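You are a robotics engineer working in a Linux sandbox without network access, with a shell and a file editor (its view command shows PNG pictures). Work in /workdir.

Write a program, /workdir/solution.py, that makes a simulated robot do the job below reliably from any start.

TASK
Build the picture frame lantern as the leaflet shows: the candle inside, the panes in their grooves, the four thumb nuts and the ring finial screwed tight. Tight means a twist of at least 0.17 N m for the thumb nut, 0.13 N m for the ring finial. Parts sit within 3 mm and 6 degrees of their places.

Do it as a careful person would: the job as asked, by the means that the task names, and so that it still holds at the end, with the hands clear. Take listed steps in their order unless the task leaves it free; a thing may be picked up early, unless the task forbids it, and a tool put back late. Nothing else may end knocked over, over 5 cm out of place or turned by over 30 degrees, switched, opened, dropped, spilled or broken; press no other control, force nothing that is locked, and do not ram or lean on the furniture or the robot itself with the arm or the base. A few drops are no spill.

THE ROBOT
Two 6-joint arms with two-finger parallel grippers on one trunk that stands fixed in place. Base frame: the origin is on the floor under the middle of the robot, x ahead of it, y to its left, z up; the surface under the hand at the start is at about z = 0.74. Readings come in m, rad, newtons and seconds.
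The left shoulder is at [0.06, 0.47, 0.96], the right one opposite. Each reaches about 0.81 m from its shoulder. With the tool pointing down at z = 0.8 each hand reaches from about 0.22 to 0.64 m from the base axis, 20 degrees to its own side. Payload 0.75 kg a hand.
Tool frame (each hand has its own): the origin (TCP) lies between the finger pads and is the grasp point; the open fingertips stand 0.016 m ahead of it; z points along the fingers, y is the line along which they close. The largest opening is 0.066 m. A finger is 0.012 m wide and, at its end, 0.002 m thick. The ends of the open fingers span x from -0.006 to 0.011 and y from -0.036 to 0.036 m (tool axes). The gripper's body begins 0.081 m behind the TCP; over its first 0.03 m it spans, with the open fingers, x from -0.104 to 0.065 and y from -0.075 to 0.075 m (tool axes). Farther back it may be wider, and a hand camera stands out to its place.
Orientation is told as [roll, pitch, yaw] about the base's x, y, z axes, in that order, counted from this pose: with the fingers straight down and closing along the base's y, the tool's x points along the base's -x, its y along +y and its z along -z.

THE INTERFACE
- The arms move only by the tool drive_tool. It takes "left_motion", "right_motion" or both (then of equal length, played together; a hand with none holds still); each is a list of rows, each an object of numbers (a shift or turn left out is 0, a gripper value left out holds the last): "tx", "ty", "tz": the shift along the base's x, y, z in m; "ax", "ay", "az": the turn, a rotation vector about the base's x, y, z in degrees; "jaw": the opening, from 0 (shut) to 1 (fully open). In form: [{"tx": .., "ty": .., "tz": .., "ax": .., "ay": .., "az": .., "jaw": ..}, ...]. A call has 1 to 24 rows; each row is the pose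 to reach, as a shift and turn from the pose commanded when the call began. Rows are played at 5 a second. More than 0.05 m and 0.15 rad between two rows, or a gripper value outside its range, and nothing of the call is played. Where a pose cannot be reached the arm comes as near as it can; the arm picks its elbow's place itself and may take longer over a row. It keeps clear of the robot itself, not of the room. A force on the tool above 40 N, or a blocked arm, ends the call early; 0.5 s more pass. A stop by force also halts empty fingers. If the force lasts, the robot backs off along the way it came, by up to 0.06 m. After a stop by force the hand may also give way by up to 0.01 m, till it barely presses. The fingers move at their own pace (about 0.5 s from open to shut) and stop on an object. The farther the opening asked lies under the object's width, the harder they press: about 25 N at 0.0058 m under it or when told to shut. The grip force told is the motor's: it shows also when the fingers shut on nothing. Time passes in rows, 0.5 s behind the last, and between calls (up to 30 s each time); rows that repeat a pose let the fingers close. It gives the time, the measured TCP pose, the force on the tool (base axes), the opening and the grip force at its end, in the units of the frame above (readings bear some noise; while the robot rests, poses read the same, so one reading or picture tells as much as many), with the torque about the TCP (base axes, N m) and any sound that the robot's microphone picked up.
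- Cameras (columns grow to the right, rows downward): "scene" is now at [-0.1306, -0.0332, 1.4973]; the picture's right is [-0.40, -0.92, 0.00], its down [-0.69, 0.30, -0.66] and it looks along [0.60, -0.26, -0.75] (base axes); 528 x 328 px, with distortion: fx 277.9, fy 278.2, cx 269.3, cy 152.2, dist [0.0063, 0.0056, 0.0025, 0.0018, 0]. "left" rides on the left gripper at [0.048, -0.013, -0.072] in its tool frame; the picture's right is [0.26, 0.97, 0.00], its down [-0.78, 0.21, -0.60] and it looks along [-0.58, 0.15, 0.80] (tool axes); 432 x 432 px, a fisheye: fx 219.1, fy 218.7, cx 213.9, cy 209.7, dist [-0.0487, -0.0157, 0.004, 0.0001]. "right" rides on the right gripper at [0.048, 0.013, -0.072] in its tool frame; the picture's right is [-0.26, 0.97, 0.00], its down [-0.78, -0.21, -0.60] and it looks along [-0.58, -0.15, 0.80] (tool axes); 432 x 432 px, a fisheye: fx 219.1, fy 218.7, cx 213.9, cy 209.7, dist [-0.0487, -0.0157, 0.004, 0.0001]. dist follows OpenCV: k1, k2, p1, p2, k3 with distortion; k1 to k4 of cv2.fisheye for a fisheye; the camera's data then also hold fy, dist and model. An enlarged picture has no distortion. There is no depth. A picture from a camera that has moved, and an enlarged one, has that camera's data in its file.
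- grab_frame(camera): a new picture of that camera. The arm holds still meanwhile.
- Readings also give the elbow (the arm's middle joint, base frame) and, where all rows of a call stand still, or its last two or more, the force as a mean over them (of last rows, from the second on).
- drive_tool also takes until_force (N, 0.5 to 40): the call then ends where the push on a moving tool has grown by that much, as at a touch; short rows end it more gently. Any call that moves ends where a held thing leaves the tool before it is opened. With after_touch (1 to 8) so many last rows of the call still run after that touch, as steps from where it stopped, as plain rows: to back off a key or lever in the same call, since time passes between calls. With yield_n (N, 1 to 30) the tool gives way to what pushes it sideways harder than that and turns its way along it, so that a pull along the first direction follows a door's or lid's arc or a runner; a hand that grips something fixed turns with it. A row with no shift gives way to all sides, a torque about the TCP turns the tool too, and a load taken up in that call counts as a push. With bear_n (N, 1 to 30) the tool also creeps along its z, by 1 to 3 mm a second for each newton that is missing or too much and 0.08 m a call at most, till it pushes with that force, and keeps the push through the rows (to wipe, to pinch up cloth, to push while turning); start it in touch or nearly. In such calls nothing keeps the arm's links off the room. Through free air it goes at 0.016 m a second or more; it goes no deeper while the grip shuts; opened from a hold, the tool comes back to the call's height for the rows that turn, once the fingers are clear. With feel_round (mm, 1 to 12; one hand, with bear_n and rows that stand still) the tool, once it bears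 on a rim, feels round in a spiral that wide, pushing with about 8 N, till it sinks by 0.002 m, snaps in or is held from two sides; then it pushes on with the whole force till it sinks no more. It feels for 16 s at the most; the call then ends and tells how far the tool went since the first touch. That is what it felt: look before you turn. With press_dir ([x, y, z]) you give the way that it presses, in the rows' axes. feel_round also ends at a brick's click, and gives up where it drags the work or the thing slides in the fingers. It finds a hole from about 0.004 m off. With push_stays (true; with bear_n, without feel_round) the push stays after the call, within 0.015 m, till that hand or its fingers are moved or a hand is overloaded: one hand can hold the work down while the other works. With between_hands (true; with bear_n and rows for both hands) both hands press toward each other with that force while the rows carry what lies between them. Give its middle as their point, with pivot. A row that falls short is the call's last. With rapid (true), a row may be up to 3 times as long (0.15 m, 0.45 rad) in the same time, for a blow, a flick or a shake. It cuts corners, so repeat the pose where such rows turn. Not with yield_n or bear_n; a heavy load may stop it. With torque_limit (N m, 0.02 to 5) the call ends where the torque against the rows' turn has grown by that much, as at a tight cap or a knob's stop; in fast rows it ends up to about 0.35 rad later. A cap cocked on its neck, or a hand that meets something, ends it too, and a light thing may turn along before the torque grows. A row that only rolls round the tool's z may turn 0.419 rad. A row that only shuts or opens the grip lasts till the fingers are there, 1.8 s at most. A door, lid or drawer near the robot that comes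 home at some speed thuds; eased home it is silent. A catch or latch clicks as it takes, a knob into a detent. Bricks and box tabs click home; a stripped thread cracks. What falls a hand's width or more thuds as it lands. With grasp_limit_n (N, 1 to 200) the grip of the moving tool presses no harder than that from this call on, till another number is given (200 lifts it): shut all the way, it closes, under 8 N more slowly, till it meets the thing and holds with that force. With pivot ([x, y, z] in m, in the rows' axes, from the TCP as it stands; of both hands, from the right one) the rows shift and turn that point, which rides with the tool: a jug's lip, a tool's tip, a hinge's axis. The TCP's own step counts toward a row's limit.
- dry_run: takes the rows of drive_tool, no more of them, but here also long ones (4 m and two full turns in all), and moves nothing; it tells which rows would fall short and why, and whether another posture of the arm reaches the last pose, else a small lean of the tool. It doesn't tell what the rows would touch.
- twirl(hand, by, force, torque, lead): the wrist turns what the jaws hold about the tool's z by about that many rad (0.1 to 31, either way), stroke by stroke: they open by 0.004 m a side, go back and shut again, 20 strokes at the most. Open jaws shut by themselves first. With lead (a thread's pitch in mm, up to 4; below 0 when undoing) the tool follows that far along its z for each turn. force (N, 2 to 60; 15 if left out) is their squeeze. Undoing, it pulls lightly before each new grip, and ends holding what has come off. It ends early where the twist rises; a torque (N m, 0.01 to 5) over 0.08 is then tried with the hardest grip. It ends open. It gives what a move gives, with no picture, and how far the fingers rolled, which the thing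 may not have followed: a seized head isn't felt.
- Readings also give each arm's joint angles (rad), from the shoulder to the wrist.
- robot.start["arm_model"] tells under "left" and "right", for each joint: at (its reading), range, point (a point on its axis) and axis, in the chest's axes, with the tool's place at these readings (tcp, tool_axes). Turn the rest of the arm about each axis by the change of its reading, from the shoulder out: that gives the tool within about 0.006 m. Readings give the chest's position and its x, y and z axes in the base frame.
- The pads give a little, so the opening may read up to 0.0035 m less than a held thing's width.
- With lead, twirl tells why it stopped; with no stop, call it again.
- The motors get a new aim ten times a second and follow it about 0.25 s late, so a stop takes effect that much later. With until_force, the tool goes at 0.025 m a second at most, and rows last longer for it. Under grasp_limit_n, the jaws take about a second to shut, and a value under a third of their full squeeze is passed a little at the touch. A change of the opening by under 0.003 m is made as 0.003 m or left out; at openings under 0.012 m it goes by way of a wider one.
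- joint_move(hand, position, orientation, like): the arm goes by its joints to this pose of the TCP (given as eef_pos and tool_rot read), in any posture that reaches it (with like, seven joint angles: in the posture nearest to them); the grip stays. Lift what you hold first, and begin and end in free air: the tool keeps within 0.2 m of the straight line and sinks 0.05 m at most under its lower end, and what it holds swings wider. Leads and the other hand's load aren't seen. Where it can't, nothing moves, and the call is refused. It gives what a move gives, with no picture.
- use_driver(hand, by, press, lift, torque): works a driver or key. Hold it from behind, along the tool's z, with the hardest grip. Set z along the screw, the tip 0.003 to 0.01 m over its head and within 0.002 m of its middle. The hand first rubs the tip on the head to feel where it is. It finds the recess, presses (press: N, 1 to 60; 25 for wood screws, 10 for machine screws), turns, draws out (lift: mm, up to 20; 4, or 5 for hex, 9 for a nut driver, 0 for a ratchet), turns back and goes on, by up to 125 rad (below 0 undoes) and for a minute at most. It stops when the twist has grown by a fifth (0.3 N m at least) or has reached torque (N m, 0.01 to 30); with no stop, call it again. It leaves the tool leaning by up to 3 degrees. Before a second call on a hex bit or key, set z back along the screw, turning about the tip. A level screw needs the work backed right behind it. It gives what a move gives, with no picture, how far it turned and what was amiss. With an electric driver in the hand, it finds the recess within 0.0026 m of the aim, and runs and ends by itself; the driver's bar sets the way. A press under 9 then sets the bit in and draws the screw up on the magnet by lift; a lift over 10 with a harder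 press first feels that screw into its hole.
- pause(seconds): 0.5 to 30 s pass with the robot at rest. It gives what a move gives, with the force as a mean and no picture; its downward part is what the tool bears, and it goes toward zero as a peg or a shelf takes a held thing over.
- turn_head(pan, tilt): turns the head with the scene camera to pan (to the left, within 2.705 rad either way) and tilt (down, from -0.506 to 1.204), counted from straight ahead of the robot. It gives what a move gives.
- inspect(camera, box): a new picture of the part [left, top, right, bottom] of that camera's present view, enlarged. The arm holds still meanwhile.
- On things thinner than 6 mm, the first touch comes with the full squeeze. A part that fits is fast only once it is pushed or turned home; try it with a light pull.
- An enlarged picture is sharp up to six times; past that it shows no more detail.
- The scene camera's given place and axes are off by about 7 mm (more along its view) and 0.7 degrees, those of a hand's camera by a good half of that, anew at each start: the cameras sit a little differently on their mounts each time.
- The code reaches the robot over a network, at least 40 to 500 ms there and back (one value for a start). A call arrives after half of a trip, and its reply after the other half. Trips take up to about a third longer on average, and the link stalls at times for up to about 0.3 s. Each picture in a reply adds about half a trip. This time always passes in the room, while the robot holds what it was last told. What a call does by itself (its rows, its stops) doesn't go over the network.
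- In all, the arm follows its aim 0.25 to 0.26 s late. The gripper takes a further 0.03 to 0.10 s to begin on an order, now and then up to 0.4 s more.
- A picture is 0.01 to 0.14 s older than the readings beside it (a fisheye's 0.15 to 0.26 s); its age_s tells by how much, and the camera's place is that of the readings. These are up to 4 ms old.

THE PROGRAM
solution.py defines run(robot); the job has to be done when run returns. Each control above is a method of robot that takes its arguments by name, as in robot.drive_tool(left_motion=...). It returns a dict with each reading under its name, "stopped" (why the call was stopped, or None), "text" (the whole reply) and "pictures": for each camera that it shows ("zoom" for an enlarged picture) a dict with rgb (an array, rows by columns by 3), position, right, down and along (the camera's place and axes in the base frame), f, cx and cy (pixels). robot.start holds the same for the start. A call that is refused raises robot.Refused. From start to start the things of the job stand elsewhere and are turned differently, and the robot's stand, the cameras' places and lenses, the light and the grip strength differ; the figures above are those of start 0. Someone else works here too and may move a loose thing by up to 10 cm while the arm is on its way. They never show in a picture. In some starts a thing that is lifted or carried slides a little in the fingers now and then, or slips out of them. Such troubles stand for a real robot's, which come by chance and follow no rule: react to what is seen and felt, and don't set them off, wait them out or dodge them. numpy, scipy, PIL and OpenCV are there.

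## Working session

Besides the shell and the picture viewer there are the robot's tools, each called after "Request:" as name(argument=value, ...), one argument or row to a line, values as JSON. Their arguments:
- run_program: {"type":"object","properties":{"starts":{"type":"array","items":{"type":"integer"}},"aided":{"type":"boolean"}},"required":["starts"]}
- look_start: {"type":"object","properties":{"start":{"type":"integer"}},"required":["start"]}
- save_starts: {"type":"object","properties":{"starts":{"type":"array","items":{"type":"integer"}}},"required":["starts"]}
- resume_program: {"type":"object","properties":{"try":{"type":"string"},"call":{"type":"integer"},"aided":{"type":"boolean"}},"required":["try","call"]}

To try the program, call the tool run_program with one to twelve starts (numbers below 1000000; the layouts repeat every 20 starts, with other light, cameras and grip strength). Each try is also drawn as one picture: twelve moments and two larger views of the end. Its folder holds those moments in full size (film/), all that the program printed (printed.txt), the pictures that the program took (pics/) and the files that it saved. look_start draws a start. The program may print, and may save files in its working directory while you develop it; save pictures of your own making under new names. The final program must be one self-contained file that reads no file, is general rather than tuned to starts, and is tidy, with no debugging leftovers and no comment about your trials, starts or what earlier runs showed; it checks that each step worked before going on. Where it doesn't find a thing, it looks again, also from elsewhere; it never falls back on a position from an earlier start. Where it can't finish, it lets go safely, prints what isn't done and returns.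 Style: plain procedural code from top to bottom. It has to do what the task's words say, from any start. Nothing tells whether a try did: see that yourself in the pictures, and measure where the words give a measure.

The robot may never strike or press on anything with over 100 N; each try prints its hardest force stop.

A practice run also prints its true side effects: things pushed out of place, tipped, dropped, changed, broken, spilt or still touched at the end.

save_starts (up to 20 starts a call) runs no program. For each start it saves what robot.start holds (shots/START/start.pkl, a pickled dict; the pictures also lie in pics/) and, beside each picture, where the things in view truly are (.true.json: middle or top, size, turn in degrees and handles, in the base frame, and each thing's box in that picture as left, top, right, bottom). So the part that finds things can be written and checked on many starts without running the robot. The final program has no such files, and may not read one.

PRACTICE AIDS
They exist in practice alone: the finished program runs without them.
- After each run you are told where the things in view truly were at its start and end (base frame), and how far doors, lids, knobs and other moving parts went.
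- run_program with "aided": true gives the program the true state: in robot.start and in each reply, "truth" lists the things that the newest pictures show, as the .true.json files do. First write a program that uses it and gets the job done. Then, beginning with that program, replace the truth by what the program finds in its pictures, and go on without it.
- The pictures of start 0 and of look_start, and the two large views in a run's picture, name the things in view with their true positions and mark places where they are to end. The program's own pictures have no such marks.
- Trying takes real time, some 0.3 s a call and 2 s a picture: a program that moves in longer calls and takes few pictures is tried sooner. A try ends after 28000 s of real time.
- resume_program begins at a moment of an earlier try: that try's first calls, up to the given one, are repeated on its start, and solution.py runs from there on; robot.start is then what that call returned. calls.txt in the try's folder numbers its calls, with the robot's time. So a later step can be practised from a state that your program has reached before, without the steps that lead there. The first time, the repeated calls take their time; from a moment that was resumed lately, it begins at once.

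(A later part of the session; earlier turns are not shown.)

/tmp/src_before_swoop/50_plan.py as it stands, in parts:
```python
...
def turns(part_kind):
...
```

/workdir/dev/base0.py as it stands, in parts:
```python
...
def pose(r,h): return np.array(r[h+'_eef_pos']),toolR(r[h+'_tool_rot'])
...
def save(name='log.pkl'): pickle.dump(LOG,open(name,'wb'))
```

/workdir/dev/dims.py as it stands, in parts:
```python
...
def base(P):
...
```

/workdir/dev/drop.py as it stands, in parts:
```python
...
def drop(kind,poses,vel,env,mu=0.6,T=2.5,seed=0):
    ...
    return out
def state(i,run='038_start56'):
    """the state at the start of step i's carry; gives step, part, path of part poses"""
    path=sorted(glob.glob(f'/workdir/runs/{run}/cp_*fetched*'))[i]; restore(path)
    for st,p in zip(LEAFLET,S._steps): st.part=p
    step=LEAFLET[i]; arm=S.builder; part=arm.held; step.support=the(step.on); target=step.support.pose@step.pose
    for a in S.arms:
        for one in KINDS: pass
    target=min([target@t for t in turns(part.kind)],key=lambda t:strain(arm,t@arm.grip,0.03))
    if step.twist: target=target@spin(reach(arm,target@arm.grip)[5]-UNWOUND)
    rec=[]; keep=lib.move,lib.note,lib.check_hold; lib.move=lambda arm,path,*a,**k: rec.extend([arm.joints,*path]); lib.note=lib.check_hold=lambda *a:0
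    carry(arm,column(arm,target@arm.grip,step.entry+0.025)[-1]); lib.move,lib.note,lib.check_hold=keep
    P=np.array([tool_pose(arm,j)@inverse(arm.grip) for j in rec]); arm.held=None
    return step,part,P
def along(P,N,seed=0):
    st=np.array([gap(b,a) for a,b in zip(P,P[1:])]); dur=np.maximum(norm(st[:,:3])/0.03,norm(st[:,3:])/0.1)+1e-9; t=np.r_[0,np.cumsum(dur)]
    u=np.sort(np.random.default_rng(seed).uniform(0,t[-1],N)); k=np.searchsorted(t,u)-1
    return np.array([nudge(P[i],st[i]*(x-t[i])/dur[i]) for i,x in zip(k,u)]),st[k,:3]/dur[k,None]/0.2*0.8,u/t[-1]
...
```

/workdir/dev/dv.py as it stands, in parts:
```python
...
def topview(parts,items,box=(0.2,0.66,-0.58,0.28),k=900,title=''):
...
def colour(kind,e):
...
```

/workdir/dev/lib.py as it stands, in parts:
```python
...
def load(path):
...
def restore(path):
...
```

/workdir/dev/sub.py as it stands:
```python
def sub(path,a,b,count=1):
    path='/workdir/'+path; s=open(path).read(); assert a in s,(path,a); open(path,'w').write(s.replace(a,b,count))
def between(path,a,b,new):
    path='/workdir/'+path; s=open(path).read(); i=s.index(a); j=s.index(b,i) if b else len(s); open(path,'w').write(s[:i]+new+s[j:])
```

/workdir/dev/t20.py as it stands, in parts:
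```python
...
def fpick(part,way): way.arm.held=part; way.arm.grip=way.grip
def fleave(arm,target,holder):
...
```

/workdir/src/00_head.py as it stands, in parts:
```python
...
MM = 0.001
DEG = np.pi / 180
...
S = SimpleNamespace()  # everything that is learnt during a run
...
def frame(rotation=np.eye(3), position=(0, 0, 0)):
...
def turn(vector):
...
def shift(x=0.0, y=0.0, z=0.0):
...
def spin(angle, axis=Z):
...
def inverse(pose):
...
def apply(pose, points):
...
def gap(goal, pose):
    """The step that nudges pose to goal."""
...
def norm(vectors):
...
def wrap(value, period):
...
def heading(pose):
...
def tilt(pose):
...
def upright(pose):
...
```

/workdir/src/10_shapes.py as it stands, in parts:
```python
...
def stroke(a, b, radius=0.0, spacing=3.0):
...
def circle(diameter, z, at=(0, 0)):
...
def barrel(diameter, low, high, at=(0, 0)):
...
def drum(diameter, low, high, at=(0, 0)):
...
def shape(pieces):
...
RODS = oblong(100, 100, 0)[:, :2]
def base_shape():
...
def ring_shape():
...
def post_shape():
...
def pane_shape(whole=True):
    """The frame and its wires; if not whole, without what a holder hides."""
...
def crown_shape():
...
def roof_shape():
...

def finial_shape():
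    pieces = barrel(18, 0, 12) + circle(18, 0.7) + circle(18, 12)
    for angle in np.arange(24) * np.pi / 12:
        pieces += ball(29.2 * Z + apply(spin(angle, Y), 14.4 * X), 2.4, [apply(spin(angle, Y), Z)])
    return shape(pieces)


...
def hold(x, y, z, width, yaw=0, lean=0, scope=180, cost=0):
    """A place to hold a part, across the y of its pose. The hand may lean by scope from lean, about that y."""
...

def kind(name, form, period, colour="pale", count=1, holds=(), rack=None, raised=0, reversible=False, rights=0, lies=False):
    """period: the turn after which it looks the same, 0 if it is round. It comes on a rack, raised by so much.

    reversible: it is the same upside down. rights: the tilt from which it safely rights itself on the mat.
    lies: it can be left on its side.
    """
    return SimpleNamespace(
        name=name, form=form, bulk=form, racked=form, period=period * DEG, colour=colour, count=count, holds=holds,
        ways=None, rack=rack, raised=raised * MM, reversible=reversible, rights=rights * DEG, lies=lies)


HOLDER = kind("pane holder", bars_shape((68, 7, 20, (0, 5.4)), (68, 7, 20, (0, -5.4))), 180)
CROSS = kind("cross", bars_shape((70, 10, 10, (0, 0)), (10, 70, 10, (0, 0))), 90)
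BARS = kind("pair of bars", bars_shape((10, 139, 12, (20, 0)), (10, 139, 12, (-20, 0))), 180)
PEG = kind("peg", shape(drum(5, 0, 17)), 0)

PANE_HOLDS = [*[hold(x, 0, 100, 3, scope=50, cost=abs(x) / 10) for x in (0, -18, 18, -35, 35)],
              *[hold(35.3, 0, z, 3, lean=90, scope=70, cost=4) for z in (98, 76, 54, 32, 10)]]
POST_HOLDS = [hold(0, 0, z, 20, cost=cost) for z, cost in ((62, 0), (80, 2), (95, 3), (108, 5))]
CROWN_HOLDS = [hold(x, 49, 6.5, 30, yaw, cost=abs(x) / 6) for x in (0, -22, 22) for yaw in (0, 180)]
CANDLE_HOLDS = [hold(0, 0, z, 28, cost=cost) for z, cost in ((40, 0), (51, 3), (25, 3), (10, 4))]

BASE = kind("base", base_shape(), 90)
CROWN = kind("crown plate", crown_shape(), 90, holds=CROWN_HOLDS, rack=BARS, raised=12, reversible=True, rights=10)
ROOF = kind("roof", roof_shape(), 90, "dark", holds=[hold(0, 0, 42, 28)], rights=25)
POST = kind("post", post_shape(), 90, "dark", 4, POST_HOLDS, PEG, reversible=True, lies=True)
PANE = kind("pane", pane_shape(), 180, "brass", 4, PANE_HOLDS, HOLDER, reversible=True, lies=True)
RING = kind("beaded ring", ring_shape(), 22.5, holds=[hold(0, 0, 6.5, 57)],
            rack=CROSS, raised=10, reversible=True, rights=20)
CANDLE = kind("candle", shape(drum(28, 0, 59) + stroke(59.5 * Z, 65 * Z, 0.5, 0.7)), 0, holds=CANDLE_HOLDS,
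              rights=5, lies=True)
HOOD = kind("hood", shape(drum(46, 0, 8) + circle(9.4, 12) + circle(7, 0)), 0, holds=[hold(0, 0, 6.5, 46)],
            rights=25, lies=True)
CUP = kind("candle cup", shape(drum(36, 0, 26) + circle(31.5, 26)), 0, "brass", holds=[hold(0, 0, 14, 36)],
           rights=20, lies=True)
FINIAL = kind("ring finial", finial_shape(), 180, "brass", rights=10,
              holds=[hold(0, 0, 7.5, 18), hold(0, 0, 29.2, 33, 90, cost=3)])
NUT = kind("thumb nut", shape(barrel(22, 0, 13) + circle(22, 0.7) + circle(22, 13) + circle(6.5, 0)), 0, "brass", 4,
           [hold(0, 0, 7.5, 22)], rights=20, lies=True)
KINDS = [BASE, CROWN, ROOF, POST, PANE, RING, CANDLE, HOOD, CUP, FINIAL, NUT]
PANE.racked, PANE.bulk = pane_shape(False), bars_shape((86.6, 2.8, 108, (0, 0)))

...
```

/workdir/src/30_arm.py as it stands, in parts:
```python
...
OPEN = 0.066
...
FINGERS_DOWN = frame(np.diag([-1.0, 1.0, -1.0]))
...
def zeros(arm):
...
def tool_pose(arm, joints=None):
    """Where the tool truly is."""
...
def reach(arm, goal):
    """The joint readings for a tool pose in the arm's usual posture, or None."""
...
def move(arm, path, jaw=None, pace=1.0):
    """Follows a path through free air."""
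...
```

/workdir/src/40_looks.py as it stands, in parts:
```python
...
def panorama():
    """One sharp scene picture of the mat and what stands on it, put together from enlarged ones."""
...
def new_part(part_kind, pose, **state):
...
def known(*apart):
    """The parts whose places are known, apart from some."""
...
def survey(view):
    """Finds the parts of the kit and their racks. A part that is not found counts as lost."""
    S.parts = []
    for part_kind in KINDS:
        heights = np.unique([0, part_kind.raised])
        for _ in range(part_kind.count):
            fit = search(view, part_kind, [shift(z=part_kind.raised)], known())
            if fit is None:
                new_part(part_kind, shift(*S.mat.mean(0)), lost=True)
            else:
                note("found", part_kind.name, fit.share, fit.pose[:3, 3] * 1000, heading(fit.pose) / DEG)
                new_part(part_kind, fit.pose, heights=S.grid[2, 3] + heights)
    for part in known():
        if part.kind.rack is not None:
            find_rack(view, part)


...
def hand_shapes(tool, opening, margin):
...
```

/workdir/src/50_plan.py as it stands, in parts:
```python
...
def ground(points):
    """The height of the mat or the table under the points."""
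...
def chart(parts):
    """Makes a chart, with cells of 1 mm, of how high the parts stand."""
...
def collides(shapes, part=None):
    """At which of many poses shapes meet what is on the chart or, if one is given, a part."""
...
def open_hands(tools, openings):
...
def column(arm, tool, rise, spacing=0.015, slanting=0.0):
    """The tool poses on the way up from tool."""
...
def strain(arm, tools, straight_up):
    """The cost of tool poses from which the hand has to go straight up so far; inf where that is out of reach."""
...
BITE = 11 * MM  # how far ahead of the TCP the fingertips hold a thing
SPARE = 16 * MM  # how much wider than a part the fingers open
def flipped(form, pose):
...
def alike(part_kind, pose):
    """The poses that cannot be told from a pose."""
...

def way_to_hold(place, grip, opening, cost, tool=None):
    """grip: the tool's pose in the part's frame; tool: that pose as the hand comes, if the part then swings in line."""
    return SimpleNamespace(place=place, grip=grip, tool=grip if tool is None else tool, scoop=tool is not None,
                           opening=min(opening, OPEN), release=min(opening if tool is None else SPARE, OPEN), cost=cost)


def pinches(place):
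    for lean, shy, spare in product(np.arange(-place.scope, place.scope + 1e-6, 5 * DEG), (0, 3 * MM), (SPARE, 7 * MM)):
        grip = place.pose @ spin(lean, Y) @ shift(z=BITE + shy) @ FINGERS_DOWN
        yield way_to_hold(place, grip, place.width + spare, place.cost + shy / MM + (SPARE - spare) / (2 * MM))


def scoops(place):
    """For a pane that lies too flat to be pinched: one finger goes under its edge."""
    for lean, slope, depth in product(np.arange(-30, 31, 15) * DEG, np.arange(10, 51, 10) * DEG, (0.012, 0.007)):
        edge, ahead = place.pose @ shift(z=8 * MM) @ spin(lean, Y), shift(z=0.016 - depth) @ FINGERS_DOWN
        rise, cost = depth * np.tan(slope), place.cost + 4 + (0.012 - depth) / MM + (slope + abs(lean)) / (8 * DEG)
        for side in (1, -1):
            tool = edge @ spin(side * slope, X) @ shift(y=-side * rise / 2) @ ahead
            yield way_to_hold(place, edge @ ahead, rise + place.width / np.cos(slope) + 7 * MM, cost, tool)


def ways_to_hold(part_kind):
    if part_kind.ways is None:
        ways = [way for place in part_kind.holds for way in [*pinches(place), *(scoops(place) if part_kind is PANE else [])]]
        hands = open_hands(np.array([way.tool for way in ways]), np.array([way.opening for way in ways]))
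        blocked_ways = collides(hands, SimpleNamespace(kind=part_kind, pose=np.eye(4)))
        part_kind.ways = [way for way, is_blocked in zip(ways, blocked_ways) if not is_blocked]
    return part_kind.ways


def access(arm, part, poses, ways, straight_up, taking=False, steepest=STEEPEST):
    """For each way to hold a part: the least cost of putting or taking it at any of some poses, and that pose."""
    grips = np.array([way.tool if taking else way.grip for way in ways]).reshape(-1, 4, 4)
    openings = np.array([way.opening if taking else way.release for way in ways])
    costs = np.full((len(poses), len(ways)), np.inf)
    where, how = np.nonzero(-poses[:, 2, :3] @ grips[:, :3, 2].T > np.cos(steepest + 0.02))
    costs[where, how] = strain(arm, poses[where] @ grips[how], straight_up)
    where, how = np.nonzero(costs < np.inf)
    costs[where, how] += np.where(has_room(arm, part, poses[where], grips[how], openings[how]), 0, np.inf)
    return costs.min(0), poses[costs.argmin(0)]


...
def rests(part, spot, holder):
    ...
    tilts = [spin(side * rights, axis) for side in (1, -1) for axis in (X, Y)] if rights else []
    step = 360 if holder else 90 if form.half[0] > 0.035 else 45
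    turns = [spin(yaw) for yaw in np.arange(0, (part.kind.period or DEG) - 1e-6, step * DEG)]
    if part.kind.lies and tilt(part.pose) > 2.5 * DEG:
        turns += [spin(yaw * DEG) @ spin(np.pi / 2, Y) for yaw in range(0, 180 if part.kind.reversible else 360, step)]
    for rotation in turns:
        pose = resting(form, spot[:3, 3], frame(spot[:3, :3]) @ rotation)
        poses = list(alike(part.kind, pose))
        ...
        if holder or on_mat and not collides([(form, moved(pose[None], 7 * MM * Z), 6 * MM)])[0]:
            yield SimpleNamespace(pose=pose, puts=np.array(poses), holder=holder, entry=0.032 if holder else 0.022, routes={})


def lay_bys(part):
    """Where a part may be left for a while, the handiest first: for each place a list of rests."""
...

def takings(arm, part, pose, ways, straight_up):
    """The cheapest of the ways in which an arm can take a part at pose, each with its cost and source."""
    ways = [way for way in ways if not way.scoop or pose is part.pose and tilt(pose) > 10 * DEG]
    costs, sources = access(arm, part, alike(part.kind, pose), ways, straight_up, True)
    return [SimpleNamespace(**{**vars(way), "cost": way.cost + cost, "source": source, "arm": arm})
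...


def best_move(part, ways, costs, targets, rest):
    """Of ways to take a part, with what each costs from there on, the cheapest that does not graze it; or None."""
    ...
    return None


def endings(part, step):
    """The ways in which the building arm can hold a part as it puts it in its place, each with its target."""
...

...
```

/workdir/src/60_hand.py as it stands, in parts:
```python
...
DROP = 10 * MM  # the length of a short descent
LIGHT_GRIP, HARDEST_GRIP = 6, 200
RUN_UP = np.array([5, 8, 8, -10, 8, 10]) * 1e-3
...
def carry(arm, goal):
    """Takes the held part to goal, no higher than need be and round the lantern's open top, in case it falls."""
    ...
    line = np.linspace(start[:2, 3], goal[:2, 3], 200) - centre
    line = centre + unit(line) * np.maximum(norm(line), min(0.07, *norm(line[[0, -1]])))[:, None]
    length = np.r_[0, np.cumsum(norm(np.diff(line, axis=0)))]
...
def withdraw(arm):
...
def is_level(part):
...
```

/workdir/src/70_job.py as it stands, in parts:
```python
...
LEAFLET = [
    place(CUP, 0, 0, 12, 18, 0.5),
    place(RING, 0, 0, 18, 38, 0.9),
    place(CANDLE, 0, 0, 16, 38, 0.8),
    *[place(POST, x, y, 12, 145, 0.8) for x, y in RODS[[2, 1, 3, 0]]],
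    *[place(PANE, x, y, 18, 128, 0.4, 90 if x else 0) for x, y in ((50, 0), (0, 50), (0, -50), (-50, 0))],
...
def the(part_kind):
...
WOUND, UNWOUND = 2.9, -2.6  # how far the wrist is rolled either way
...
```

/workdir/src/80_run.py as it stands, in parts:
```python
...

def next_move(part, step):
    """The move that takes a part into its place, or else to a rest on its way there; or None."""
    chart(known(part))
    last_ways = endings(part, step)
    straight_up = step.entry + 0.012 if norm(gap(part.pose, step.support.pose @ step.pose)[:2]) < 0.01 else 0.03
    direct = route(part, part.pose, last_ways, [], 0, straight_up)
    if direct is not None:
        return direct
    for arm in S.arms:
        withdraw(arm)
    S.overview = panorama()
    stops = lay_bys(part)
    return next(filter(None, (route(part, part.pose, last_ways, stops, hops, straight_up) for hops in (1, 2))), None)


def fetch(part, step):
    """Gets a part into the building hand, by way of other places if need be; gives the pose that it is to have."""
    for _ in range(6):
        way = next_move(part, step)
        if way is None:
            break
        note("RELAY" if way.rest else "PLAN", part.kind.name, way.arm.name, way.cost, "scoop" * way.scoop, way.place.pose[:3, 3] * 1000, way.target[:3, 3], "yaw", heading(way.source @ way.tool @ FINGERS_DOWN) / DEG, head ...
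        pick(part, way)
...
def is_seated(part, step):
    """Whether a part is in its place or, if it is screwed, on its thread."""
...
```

```bash
cd /workdir/dev; cat > t21.py <<'EOF'
from t20 import *
from drop import state,note
import collections
def judge(step,part,e):
    form=part.kind.form
    if apply(e,form.middle)[2]<0.72: return 'off',[]
    part.pose=flipped(form,e) if part.kind.reversible and e[2,2]<0 else e
    if is_seated(part,step): return 'seated',[]
    moves=[]
    for n in range(4):
        way=next_move(part,step)
        if way is None:
            return ('noroute' if any(takings(a,part,part.pose,ways_to_hold(part.kind),0.03) for a in S.arms) else 'nograsp')+'+'*n,moves
        moves.append(way)
        if way.rest is None: return ('scoop' if moves[0].scoop else 'ok')+str(n),moves
        fpick(part,way); fleave(way.arm,way.target,None)
    return 'loop',moves
if __name__=='__main__':
    tag=sys.argv[1]
    for i in map(int,sys.argv[2:]):
        step,part,P=state(i); end,u=pickle.load(open(f'/tmp/drops/{tag}_{i}.pkl','rb')); t=time.time()
        res=[judge(step,part,e) for e in end]
        pickle.dump([(r,[(m.arm.name,m.cost,m.source@m.tool,m.opening) for m in ms]) for r,ms in res],open(f'/tmp/drops/{tag}_{i}_res.pkl','wb'))
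        print(i,part.kind.name,dict(sorted(collections.Counter(r for r,_ in res).items())),round(time.time()-t),'s',flush=True)
EOF
export OMP_NUM_THREADS=1; (timeout 560 python3 t21.py a 0 1 2 3 4 5 6 12 13 > /tmp/a1.txt 2>&1 &) ; timeout 560 python3 t21.py a 7 8 9 10 11 14 15 16 17 18; cat /tmp/a1.txt
```

```text
Traceback (most recent call last):
  File "/workdir/dev/t21.py", line 21, in <module>
    step,part,P=state(i); end,u=pickle.load(open(f'/tmp/drops/{tag}_{i}.pkl','rb')); t=time.time()
                ~~~~~^^^
  File "/workdir/dev/drop.py", line 71, in state
    target=min([target@t for t in turns(part.kind)],key=lambda t:strain(arm,t@arm.grip,0.03))
                                  ^^^^^
NameError: name 'turns' is not defined. Did you mean: 'turn'?Traceback (most recent call last):
  File "/workdir/dev/t21.py", line 21, in <module>
    step,part,P=state(i); end,u=pickle.load(open(f'/tmp/drops/{tag}_{i}.pkl','rb')); t=time.time()
                ~~~~~^^^
  File "/workdir/dev/drop.py", line 71, in state
    target=min([target@t for t in turns(part.kind)],key=lambda t:strain(arm,t@arm.grip,0.03))
                                  ^^^^^
NameError: name 'turns' is not defined. Did you mean: 'turn'?
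```

```bash
cd /workdir/dev; python3 - <<'EOF'
from sub import *
sub('dev/drop.py','min([target@t for t in turns(part.kind)],key=lambda t:strain(arm,t@arm.grip,0.03))','min(alike(part.kind,target),key=lambda t:strain(arm,(t@arm.grip)[None],0.03)[0])')
EOF
export OMP_NUM_THREADS=1; (timeout 560 python3 t21.py a 0 1 2 3 4 5 6 12 13 > /tmp/a1.txt 2>&1 &) ; timeout 560 python3 t21.py a 7 8 9 10 11 14 15 16 17 18; cat /tmp/a1.txt
```

```text
7 pane {'nograsp': 9, 'noroute': 1, 'ok0': 15, 'ok1': 1, 'scoop0': 6, 'scoop1': 3, 'scoop2': 5} 13 s
8 pane {'nograsp': 2, 'ok0': 9, 'ok1': 1, 'scoop0': 14, 'scoop1': 2, 'scoop2': 12} 19 s
9 pane {'nograsp': 4, 'ok0': 8, 'ok1': 1, 'scoop0': 17, 'scoop1': 2, 'scoop2': 8} 16 s
10 pane {'ok0': 11, 'scoop0': 22, 'scoop1': 7} 9 s
11 crown plate {'ok0': 37, 'ok1': 3} 11 s
14 thumb nut {'noroute': 1, 'ok0': 24, 'ok1': 11, 'ok2': 4} 374 s
15 thumb nut {'nograsp': 1, 'noroute': 1, 'ok0': 23, 'ok1': 12, 'ok2': 3} 88 s
16 roof {'nograsp': 5, 'noroute': 6, 'ok0': 20, 'ok1': 9} 21 s
0 candle cup {'nograsp': 4, 'ok0': 24, 'ok1': 9, 'ok2': 3} 89 s
1 beaded ring {'nograsp': 16, 'noroute': 1, 'ok0': 15, 'ok1': 7, 'seated': 1} 10 s
2 candle {'nograsp': 2, 'off': 2, 'ok0': 13, 'ok1': 12, 'ok2': 10, 'ok3': 1} 165 s
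3 post {'nograsp': 6, 'ok0': 7, 'ok1': 21, 'ok2': 6} 37 s
4 post {'nograsp': 16, 'ok0': 9, 'ok1': 10, 'ok2': 5} 23 s
5 post {'nograsp': 8, 'ok0': 11, 'ok1': 15, 'ok2': 6} 34 s
6 post {'nograsp': 16, 'ok0': 10, 'ok1': 11, 'ok2': 3} 22 s
12 thumb nut {'ok0': 13, 'ok1': 26, 'ok2': 1} 58 s
```

```bash
cd /workdir/dev; cat /tmp/a1.txt | tail -1; python3 - <<'EOF'
from sub import *
sub('dev/t21.py',"    if is_seated(part,step)","    if is_level(part): part.pose=upright(part.pose)\n    if is_seated(part,step)")
EOF
cat > dv2.py <<'EOF'
from dv import *
ims=[]
for i in map(int,sys.argv[2:]):
    step,part,P=state(i); end,u=pickle.load(open(f'/tmp/drops/{sys.argv[1]}_{i}.pkl','rb')); res=pickle.load(open(f'/tmp/drops/{sys.argv[1]}_{i}_res.pkl','rb'))
    bad=[(k,e) for k,(e,(r,_)) in enumerate(zip(end,res)) if r.startswith('no') or r=='loop']
    print(i,part.kind.name,' '.join(f"{k}:{res[k][0][2]}t{tilt(e)/DEG:.0f}z{(apply(e,part.kind.form.middle)[2]-S.grid[2,3])*1000:.0f}" for k,e in bad))
    ims.append(topview(known(part),[(part.kind.form,e,colour(part.kind,e)) for k,e in bad],box=(0.24,0.66,-0.52,0.08),title=f'{i} {part.kind.name}',k=700))
while len(ims)%3: ims.append(ims[0]*0)
Image.fromarray(np.concatenate([np.concatenate(ims[i:i+3],1) for i in range(0,len(ims),3)])).save('/tmp/dv.png')
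EOF
python3 dv2.py a 0 1 2 3 4 5 6 7 8 9 15 16
```

```text
12 thumb nut {'ok0': 13, 'ok1': 26, 'ok2': 1} 58 s
0 candle cup 22:gt0z31 25:gt0z31 26:gt0z31 28:gt0z31
1 beaded ring 19:gt25z33 20:gt25z33 21:gt25z33 22:rt27z33 23:gt28z34 25:gt27z33 26:gt25z33 27:gt29z34 28:gt28z34 29:gt29z34 30:gt29z34 31:gt25z33 32:gt30z34 33:gt27z33 35:gt25z33 38:gt25z33 39:gt23z32
2 candle 29:gt90z32 34:gt90z14
3 post 0:gt90z10 2:gt76z25 6:gt76z24 7:gt90z10 14:gt90z10 15:gt90z10
4 post 2:gt90z10 6:gt80z20 9:gt90z10 14:gt90z10 21:gt90z10 25:gt90z10 27:gt90z10 28:gt90z10 29:gt90z10 30:gt90z10 31:gt90z10 32:gt90z10 33:gt90z10 34:gt73z34 36:gt90z10 37:gt103z16
5 post 0:gt80z21 4:gt90z10 6:gt90z10 10:gt90z10 30:gt90z10 31:gt90z10 32:gt90z10 33:gt90z10
6 post 7:gt90z10 9:gt90z10 13:gt90z10 16:gt90z10 22:gt90z10 23:gt90z10 24:gt78z22 25:gt90z10 29:gt77z22 30:gt90z10 32:gt90z10 33:gt100z20 35:gt37z59 36:gt90z10 38:gt90z10 39:gt90z28
7 pane 15:gt94z10 16:gt103z18 21:gt99z10 23:gt102z9 24:gt94z-1 25:gt104z8 26:gt99z10 28:gt84z6 29:gt90z23 34:rt96z29
8 pane 32:gt90z1 39:gt90z1
9 pane 11:gt95z0 34:gt90z1 35:gt90z1 37:gt90z1
15 thumb nut 35:rt180z6 39:gt90z11
16 roof 19:rt124z21 20:rt124z21 21:rt124z21 22:gt124z21 23:rt124z21 24:rt139z27 25:gt130z24 26:rt130z24 27:gt128z23 28:gt128z23 29:gt124z21
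```

View /tmp/dv.png

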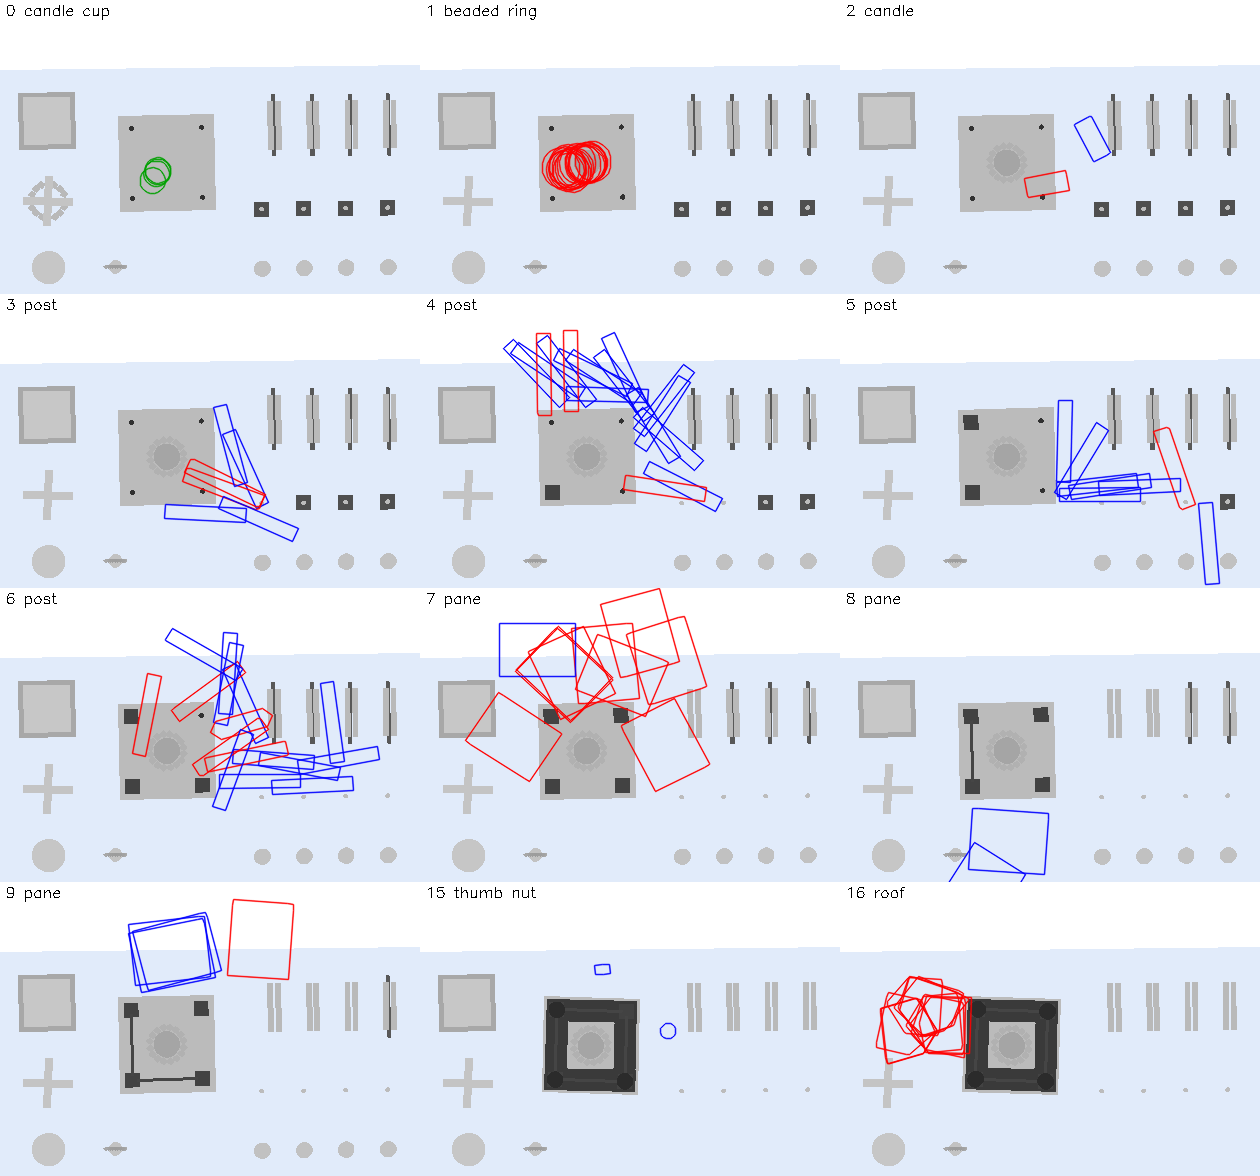

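```bash
cd /workdir/dev; cat > ed.py <<'EOF'
from sub import *
between('src/50_plan.py','def way_to_hold(','def access(','''def way_to_hold(place, grip, opening, cost, tool=None):
    """grip: the tool's pose in the part's frame; tool: that pose as the hand comes, if the part then swings in line."""
    return SimpleNamespace(
        place=place, grip=grip, tool=grip if tool is None else tool, swings=tool is not None, cost=place.cost + cost,
        opening=min(opening, OPEN), release=min(opening if tool is None else place.width + 0.01, OPEN))


def pinches(place):
    for lean, shy, spare in product(np.arange(-place.scope, place.scope + 1e-6, 5 * DEG), (0, 3 * MM), (SPARE, 7 * MM)):
        grip = place.pose @ spin(lean, Y) @ shift(z=BITE + shy) @ FINGERS_DOWN
        yield way_to_hold(place, grip, place.width + spare, shy / MM + (SPARE - spare) / (2 * MM))


def skew_pinches(place, yaws):
    """The hand comes askew, to keep clear of something."""
    for lean, roll, yaw in product(np.arange(-place.scope, place.scope + 1e-6, 10 * DEG), np.arange(-30, 31, 10) * DEG, yaws):
        pads, skew = place.pose @ spin(lean, Y), spin(roll, X) @ spin(yaw)
        opening = place.width / skew[1, 1] + 0.014 * (np.tan(abs(roll)) + np.tan(abs(yaw))) + 6 * MM
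        for shy in (0, 3 * MM) if roll or yaw else ():
            ahead = shift(z=BITE + shy) @ FINGERS_DOWN
            cost = 4 + shy / MM + abs(roll) / (5 * DEG) + abs(yaw) / (10 * DEG)
            yield way_to_hold(place, pads @ ahead, opening, cost, pads @ skew @ ahead)


def scoops(place):
    """For a pane that lies too flat to be pinched: one finger goes under its edge."""
    for lean, slope, depth in product(np.arange(-30, 31, 15) * DEG, np.arange(10, 51, 10) * DEG, (0.012, 0.007)):
        edge, ahead = place.pose @ shift(z=8 * MM) @ spin(lean, Y), shift(z=0.016 - depth) @ FINGERS_DOWN
        rise, cost = depth * np.tan(slope), 4 + (0.012 - depth) / MM + (slope + abs(lean)) / (8 * DEG)
        for side in (1, -1):
            tool = edge @ spin(side * slope, X) @ shift(y=-side * rise / 2) @ ahead
            yield way_to_hold(place, edge @ ahead, rise + place.width / np.cos(slope) + 7 * MM, cost, tool)


def ways_to_hold(part_kind, askew=False):
    """The ways to hold a part in which the hand comes square to it, or those in which it comes askew."""
    if askew not in part_kind.ways:
        yaws = np.array([0, -20, 20, -40, 40] if part_kind in (POST, CANDLE) else [0]) * DEG
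        ways = [way for place in part_kind.holds for way in
                (pinches(place) if not askew else scoops(place) if part_kind is PANE else skew_pinches(place, yaws))]
        hands = open_hands(np.array([way.tool for way in ways]), np.array([way.opening for way in ways]))
        hindered = collides(hands, SimpleNamespace(kind=part_kind, pose=np.eye(4)))
        part_kind.ways[askew] = [ways[number] for number in np.flatnonzero(~hindered)]
    return part_kind.ways[askew]


''')
sub('src/10_shapes.py','ways=None,','ways={},')
sub('src/50_plan.py','''    ways = [way for way in ways if not way.scoop or pose is part.pose and tilt(pose) > 10 * DEG]
''','')
between('src/50_plan.py','def endings(',None,'''def endings(part, step, ways):
    """Of some ways to hold a part, those in which the building arm can put it in its place, each with its target."""
    ways = [way for way in ways if not step.twist or way.place is part.kind.holds[0]]
    costs, targets = access(S.builder, part, alike(part.kind, step.support.pose @ step.pose), ways, step.entry + 0.012,
                            steepest=0 if step.twist else 30 * DEG)
    return [SimpleNamespace(**{**vars(way), "cost": way.cost + cost, "target": target})
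            for way, cost, target in zip(ways, costs, targets) if cost < np.inf]


def route(part, step, takes, stops, hops):
    """The first move of a route on which a part, taken in one of some ways, gets to its place; or None.

    It rests hops times on the way, at some of the stops.
    """
    if not hops:
        ways = endings(part, step, [way for way in takes if way.arm is S.builder])
        return best_move(part, ways, np.zeros(len(ways)), [way.target for way in ways], None)
    moves = []
    for arm in S.arms:
        ways, found = [way for way in takes if way.arm is arm], 0
        for stop in stops if ways else []:
            for rest in stop:
                costs, targets = access(arm, part, rest.puts, ways, rest.entry)
                if costs.min() < np.inf and hops not in rest.routes:
                    rest.takes = rest.takes or takings(part, rest.pose, False, 0.03)
                    rest.routes[hops] = route(part, step, rest.takes, stops, hops - 1)
                if rest.routes.get(hops):
                    costs += rest.routes[hops].cost + 3 * (abs(targets[:, 2, 2] - rest.pose[2, 2]) > 1e-3) + found
                    moves += filter(None, [best_move(part, ways, costs, targets, rest)])
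            found += any(move.arm is arm for move in moves)
            if found == (3 if hops == 1 else 1):
                break
    return min(moves, key=lambda move: move.cost, default=None)
''')
between('src/50_plan.py','def takings(','def best_move(','''def takings(part, pose, askew, straight_up):
    """The ways in which either arm can take a part at pose, each with its arm, cost and source."""
    ways = ways_to_hold(part.kind, askew)
    return [SimpleNamespace(**{**vars(way), "cost": way.cost + cost, "source": source, "arm": arm}) for arm in S.arms
            for way, cost, source in zip(ways, *access(arm, part, alike(part.kind, pose), ways, straight_up, True))
            if cost < np.inf]


''')
sub('src/50_plan.py','routes={})','takes=None, routes={})')
between('src/80_run.py','def next_move(','def fetch(','''def next_move(part, step):
    """The move that takes a part into its place, or else to a rest on its way there; or None."""
    chart(known(part))
    straight_up = step.entry + 0.012 if norm(gap(part.pose, step.support.pose @ step.pose)[:2]) < 0.01 else 0.03
    takes, stops = [], []
    for askew, hops in product((False, True), (0, 1, 2)):
        takes = takes if hops else takings(part, part.pose, askew, straight_up)
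        if hops and takes and not stops:
            for arm in S.arms:
                withdraw(arm)
            S.overview = panorama()
            stops = lay_bys(part)
        way = route(part, step, takes, stops, hops)
        if way is not None:
            return way
    return None


''')
sub('src/80_run.py','"scoop" * way.scoop','"askew" * way.swings')
sub('src/60_hand.py','way.scoop','way.swings',9)
sub('dev/t21.py',"any(takings(a,part,part.pose,ways_to_hold(part.kind),0.03) for a in S.arms)","takings(part,part.pose,False,0.03) or takings(part,part.pose,True,0.03)")
sub('dev/t21.py',"'scoop' if moves[0].scoop","'skew' if moves[0].swings")
sub('src/10_shapes.py','holds=[hold(0, 0, 6.5, 57)],','holds=[hold(0, 0, 6.5, 57), hold(0, 24.2, 6, 9.7, cost=4)],')
sub('src/10_shapes.py','holds=[hold(0, 0, 42, 28)], rights=25','holds=[hold(0, 0, 42, 28)], rights=42')
sub('src/10_shapes.py','holds=[hold(0, 0, 14, 36)],','holds=[hold(0, 0, 14, 36), hold(0, 0, 20, 36, cost=3)],')
EOF
python3 ed.py; export OMP_NUM_THREADS=1; (timeout 570 python3 t21.py a 1 3 4 5 6 0 2 > /tmp/a1.txt 2>&1 &) ; timeout 570 python3 t21.py a 7 8 9 10 11 16 17 18 12; cat /tmp/a1.txt
```

```text
7 pane {'nograsp': 9, 'noroute': 1, 'ok0': 15, 'ok1': 4, 'ok2': 1, 'skew0': 3, 'skew1': 2, 'skew2': 5} 12 s
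8 pane {'nograsp': 2, 'ok0': 9, 'ok1': 3, 'ok2': 1, 'skew0': 11, 'skew1': 2, 'skew2': 12} 23 s
9 pane {'nograsp': 4, 'ok0': 8, 'ok1': 1, 'skew0': 17, 'skew1': 2, 'skew2': 8} 18 s
10 pane {'ok0': 11, 'ok1': 1, 'skew0': 21, 'skew1': 7} 11 s
11 crown plate {'ok0': 37, 'ok1': 3} 16 s
16 roof {'nograsp': 3, 'noroute': 8, 'ok0': 20, 'ok1': 9} 32 s
17 hood {'nograsp': 7, 'noroute': 1, 'ok0': 31, 'ok1': 1} 22 s
18 ring finial {'nograsp': 13, 'noroute': 15, 'ok0': 4, 'ok1': 4, 'ok2': 1, 'skew0': 1, 'skew1': 1, 'skew3': 1} 257 s
12 thumb nut {'ok0': 13, 'ok1': 26, 'ok2': 1} 69 s
1 beaded ring {'ok0': 15, 'ok1': 16, 'seated': 1, 'skew0': 1, 'skew1': 7} 19 s
3 post {'ok0': 7, 'ok1': 21, 'ok2': 6, 'skew1': 2, 'skew2': 4} 76 s
4 post {'nograsp': 11, 'ok0': 9, 'ok1': 10, 'ok2': 5, 'skew1': 1, 'skew2': 4} 51 s
5 post {'nograsp': 1, 'ok0': 11, 'ok1': 15, 'ok2': 6, 'skew1': 2, 'skew2': 5} 68 s
6 post {'nograsp': 6, 'ok0': 10, 'ok1': 11, 'ok2': 3, 'skew0': 1, 'skew1': 8, 'skew2': 1} 38 s
0 candle cup {'ok0': 25, 'ok1': 9, 'ok2': 3, 'skew0': 1, 'skew1': 2} 120 s
```

```bash
cd /workdir/dev; cat /tmp/a1.txt | tail -2; pgrep -af t21; python3 dv2.py a 4 6 16 17 18 7
```

```text
6 post {'nograsp': 6, 'ok0': 10, 'ok1': 11, 'ok2': 3, 'skew0': 1, 'skew1': 8, 'skew2': 1} 38 s
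0 candle cup {'ok0': 25, 'ok1': 9, 'ok2': 3, 'skew0': 1, 'skew1': 2} 120 s
4 post 14:gt90z10 21:gt90z10 27:gt90z10 28:gt90z10 29:gt90z10 30:gt90z10 31:gt90z10 32:gt90z10 33:gt90z10 36:gt90z10 37:gt103z16
6 post 22:gt90z10 29:gt77z22 30:gt90z10 32:gt90z10 38:gt90z10 39:gt90z28
16 roof 19:rt124z21 20:rt124z21 21:rt124z21 22:rt124z21 23:rt124z21 24:rt139z27 25:rt130z24 26:rt130z24 27:gt128z23 28:gt128z23 29:gt124z21
17 hood 20:rt137z18 21:gt180z4 22:gt180z4 23:gt180z4 24:gt180z4 25:gt180z4 26:gt180z4 28:gt180z4
18 ring finial 2:rt101z7 3:gt101z7 4:gt102z6 5:rt101z7 6:rt101z7 7:rt101z6 8:gt84z11 9:rt58z19 11:gt101z7 13:gt100z7 16:rt101z6 17:gt101z6 18:gt101z7 19:rt0z159 20:rt69z152 22:rt101z6 23:rt62z154 24:gt101z6 26:gt101z6 27:rt101z7 28:gt101z6 29:gt100z7 31:rt118z148 33:gt101z6 34:rt128z153 37:rt101z7 38:gt101z6 39:rt100z7
7 pane 15:gt94z10 16:gt103z18 21:gt99z10 23:gt102z9 24:gt94z-1 25:gt104z8 26:gt99z10 28:gt84z6 29:gt90z23 34:rt96z29
```

View /tmp/dv.png

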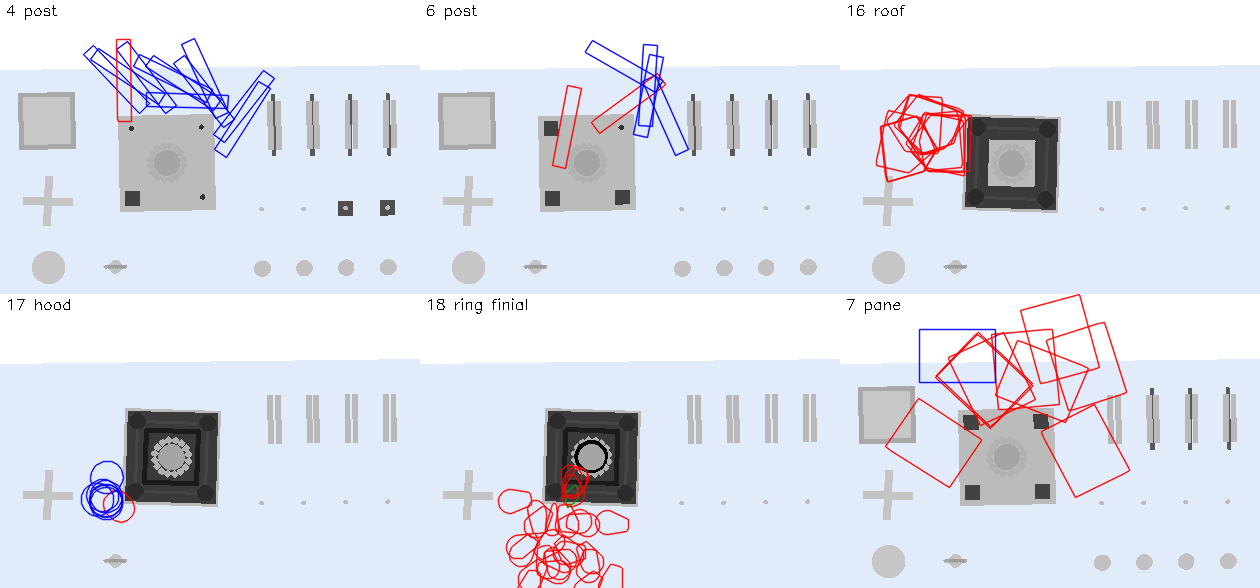

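```bash
cd /workdir/dev; cat > ed.py <<'EOF'
from sub import *
between('src/10_shapes.py','def kind(name','HOLDER = kind','''def kind(name, form, period, colour="pale", count=1, holds=(), rack=None, raised=0, reversible=False, rights=0, lies=()):
    """period: the turn after which it looks the same, 0 if it is round. It comes on a rack, raised by so much.

    reversible: it is the same upside down. rights: the tilt from which it safely rights itself on the mat.
    lies: the turns, as rotation vectors, in which it can be left other than upright.
    """
    return SimpleNamespace(
        name=name, form=form, bulk=form, racked=form, period=period * DEG, colour=colour, count=count, holds=holds,
        ways={}, rack=rack, raised=raised * MM, reversible=reversible, rights=rights * DEG,
        lies=[frame(turn(vector * DEG)) for vector in lies])


''')
between('src/10_shapes.py','PANE_HOLDS = [','KINDS = [','''PANE_HOLDS = [*[hold(x, 0, 100, 3, scope=50, cost=abs(x) / 10) for x in (0, -18, 18, -35, 35)],
              *[hold(35.3, 0, z, 3, lean=90, scope=70, cost=4) for z in (98, 76, 54, 32, 10)]]
POST_HOLDS = [hold(0, 0, z, 20, cost=cost) for z, cost in ((62, 0), (80, 2), (95, 3), (108, 5))]
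CROWN_HOLDS = [hold(x, 49, 6.5, 30, yaw, cost=abs(x) / 6) for x in (0, -22, 22) for yaw in (0, 180)]
CANDLE_HOLDS = [hold(0, 0, z, 28, cost=cost) for z, cost in ((40, 0), (51, 3), (25, 3), (10, 4))]
FINIAL_HOLDS = [hold(0, 0, 7.5, 18), hold(0, 0, 6, 18, 90, cost=2), hold(0, 0, 29.2, 33, 90, cost=3),
                hold(0, 0, 41, 4.8, scope=90, cost=5)]

BASE = kind("base", base_shape(), 90)
CROWN = kind("crown plate", crown_shape(), 90, holds=CROWN_HOLDS, rack=BARS, raised=12, reversible=True, rights=10)
ROOF = kind("roof", roof_shape(), 90, "dark", holds=[hold(0, 0, 42, 28)], rights=42, lies=[123 * Y])
POST = kind("post", post_shape(), 90, "dark", 4, POST_HOLDS, PEG, reversible=True, lies=[90 * Y])
PANE = kind("pane", pane_shape(), 180, "brass", 4, PANE_HOLDS, HOLDER, reversible=True, lies=[90 * Y])
RING = kind("beaded ring", ring_shape(), 22.5, holds=[hold(0, 0, 6.5, 57), hold(0, 24.2, 6, 9.7, cost=4)],
            rack=CROSS, raised=10, reversible=True, rights=20)
CANDLE = kind("candle", shape(drum(28, 0, 59) + stroke(59.5 * Z, 65 * Z, 0.5, 0.7)), 0, holds=CANDLE_HOLDS,
              rights=10, lies=[90 * Y])
HOOD = kind("hood", hood_shape(), 0, holds=[hold(0, 0, 6.5, 46), hold(0, 0, 3, 46, cost=2)],
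            rights=40, lies=[90 * Y, 180 * Y])
CUP = kind("candle cup", shape(drum(36, 0, 26) + circle(31.5, 26)), 0, "brass",
           holds=[hold(0, 0, 14, 36), hold(0, 0, 20, 36, cost=3)], rights=25, lies=[90 * Y, 180 * Y])
FINIAL = kind("ring finial", finial_shape(), 180, "brass", holds=FINIAL_HOLDS, rights=20, lies=[101 * X])
NUT = kind("thumb nut", shape(barrel(22, 0, 13) + circle(22, 0.7) + circle(22, 13) + circle(6.5, 0)), 0, "brass", 4,
           [hold(0, 0, 7.5, 22)], rights=25, lies=[90 * Y, 180 * Y])
''')
sub('src/10_shapes.py','def finial_shape():','''def hood_shape():
    cone = np.concatenate(circle(46, 8) + circle(9.4, 12))[:, :3]
    return shape(drum(46, 0, 8) + circle(9.4, 12) + circle(7, 0) + [ConvexHull(cone)])


def finial_shape():''')
sub('src/50_plan.py','''        hindered = collides(''','''        hands += hand_shapes(np.array([way.grip for way in ways]), np.array([way.place.width + 3 * MM for way in ways]), 0)[:2]
        hindered = collides(''')
between('src/50_plan.py','''    turns = [spin(yaw) for yaw''','''    for rotation in turns:''','''    turns = [spin(yaw) for yaw in np.arange(0, (part.kind.period or DEG) - 1e-6, step * DEG)]
    for lying in part.kind.lies if tilt(part.pose) > 2.5 * DEG else []:
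        period = 1 if tilt(lying) > 3 else 180 if part.kind.reversible else 360
        turns += [spin(yaw * DEG) @ lying for yaw in range(0, period, step)]
''')
sub('src/50_plan.py','step = 360 if holder else 90 if form.half[0] > 0.035 else 45','step = 360 if holder else 90 if part.kind is CROWN else 45')
between('src/50_plan.py','def route(',None,'''def route(part, step, takes, stops, hops):
    """The first move of a route on which a part, taken in one of some ways, gets to its place; or None.

    It rests hops times on the way, at one of the stops, each time nearer to upright.
    """
    if not hops:
        ways = endings(part, step, [way for way in takes if way.arm is S.builder])
        return best_move(part, ways, np.zeros(len(ways)), [way.target for way in ways], None)
    moves = []
    for arm in S.arms:
        ways, found = [way for way in takes if way.arm is arm], 0
        for stop in stops if ways else []:
            for rest in stop:
                later = [other for other in stop if tilt(other.pose) < tilt(rest.pose) - DEG]
                if rest.routes.get(hops, later or hops == 1):
                    costs, targets = access(arm, part, rest.puts, ways, rest.entry)
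                    if costs.min() < np.inf and hops not in rest.routes:
                        rest.takes = rest.takes or takings(part, rest.pose, False, 0.03)
                        rest.routes[hops] = route(part, step, rest.takes, [later], hops - 1)
                if rest.routes.get(hops):
                    costs += rest.routes[hops].cost + 3 * (abs(targets[:, 2, 2] - rest.pose[2, 2]) > 1e-3) + found
                    moves += filter(None, [best_move(part, ways, costs, targets, rest)])
            found += any(move.arm is arm for move in moves)
            if found == (3 if hops == 1 else 1):
                break
    return min(moves, key=lambda move: move.cost, default=None)
''')
sub('src/80_run.py','product((False, True), (0, 1, 2))','product((False, True), range(4))')
sub('src/40_looks.py','''                new_part(part_kind, fit.pose, heights=S.grid[2, 3] + heights)''','''                square = wrap(heading(fit.pose), part_kind.period or 2 * np.pi) - heading(fit.pose)
                new_part(part_kind, fit.pose @ spin(square), heights=S.grid[2, 3] + heights)''')
sub('src/70_job.py',"*[place(POST, x, y, 12, 145, 0.8) for x, y in RODS[[2, 1, 3, 0]]]","*[place(POST, x, y, 12, 145, 0.8) for x, y in RODS[[2, 1, 3, 0]]]")
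sub('src/60_hand.py','min(0.07, *norm','min(BERTH, *norm')
sub('src/60_hand.py','LIGHT_GRIP, HARDEST','BERTH = 0.07\nLIGHT_GRIP, HARDEST')
between('dev/drop.py','def state(i','def along(','''def state(i,variant=None):
    """the state at the start of step i's carry; gives step, part, path of part poses"""
    import t20
    restore('/workdir/runs/038_start56/cp_0135_step1.pkl'); keep=lib.move,lib.note,lib.check_hold; lib.note=lib.check_hold=lambda *a:0
    cup=the(CUP); cup.built=False; cup.pose=shift(0.26,-0.04,S.grid[2,3]); base=the(BASE); base.pose=upright(base.pose)@spin(-np.pi/2); arm=S.builder
    the(CANDLE).pose=shift(0.26,0.09,S.grid[2,3])
    for k,step in enumerate(LEAFLET[:i+1]):
        step.support=the(step.on)
        part=min((p for p in S.parts if p.kind is step.kind and not p.built),key=lambda p:norm(p.pose[:3,3]-base.pose[:3,3])); part.pose=upright(part.pose)
        if k<i: part.pose=step.support.pose@step.pose; part.built=True
    if part.kind is CANDLE: part.pose=shift(0.26,-0.04,S.grid[2,3])
    while True:
        way=next_move(part,step)
        if way.rest is None: break
        t20.fpick(part,way); t20.fleave(way.arm,way.target,None)
    t20.fpick(part,way); arm.joints=reach(arm,way.source@way.grip); arm.opening=way.place.width; target=way.target
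    if step.twist: target=target@spin(reach(arm,target@arm.grip)[5]-UNWOUND)
    rec=[]; lib.move=lambda arm,path,*a,**k: rec.extend([arm.joints,*path])
    carry(arm,column(arm,target@arm.grip,step.entry+0.025)[-1]); lib.move,lib.note,lib.check_hold=keep
    P=np.array([tool_pose(arm,j)@inverse(arm.grip) for j in rec]); arm.held=None
    return step,part,P
''')
sub('dev/drop.py',"if __name__=='__main__':\n    out={}","if __name__=='__main__':\n    out={}; exec(os.environ.get('V',''))")
sub('dev/t21.py',"    tag=sys.argv[1]","    tag=sys.argv[1]; exec(os.environ.get('V',''))")
sub('dev/t21.py',"for n in range(4)","for n in range(6)")
sub('dev/t21.py',"    if is_level(part): part.pose=upright(part.pose)\n","    if is_level(part): part.pose=upright(part.pose)\n    part.pose=shift(z=max((ground(apply(part.pose,form.corners))-apply(part.pose,form.corners)[:,2]).max(),0)*(apply(e,form.middle)[0]<0.55))@part.pose\n")
EOF
python3 ed.py; cat > both.sh <<'EOF'
#!/bin/bash
# both.sh TAG "steps" "steps"
export OMP_NUM_THREADS=1; cd /workdir/dev
for k in 2 3; do (python3 drop.py $1 ${!k} >/tmp/d$k.txt 2>&1; timeout 540 python3 t21.py $1 ${!k} > /tmp/b$k.txt 2>&1) & done; wait; grep -h -A8 Trace /tmp/d?.txt; cat /tmp/b2.txt /tmp/b3.txt
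EOF
V="lib.BERTH=0" bash both.sh s "3 4 5 6 16" "7 8 9 10 17 18"
```

```text
3 post {'nograsp': 5, 'ok0': 9, 'ok1': 6, 'ok2': 6, 'skew1': 4, 'skew2': 10} 51 s
4 post {'nograsp': 8, 'ok0': 13, 'ok1': 7, 'ok2': 3, 'skew1': 3, 'skew2': 6} 35 s
5 post {'ok0': 11, 'ok1': 17, 'ok2': 6, 'skew2': 6} 53 s
6 post {'nograsp': 2, 'off': 1, 'ok0': 12, 'ok1': 17, 'ok2': 5, 'skew1': 2, 'skew2': 1} 45 s
16 roof {'nograsp': 7, 'noroute': 4, 'ok0': 18, 'ok1': 10, 'skew1': 1} 29 s
7 pane {'nograsp': 9, 'ok0': 9, 'ok1': 8, 'ok2': 1, 'skew0': 10, 'skew2': 3} 10 s
8 pane {'nograsp': 2, 'ok0': 14, 'ok1': 3, 'ok2': 2, 'skew0': 9, 'skew2': 10} 16 s
9 pane {'ok0': 14, 'ok1': 2, 'skew0': 16, 'skew1': 1, 'skew2': 7} 13 s
10 pane {'nograsp': 2, 'ok0': 5, 'ok1': 2, 'skew0': 22, 'skew1': 6, 'skew2': 3} 12 s
17 hood {'off': 1, 'ok0': 32, 'ok2': 4, 'ok3': 3} 164 s
```

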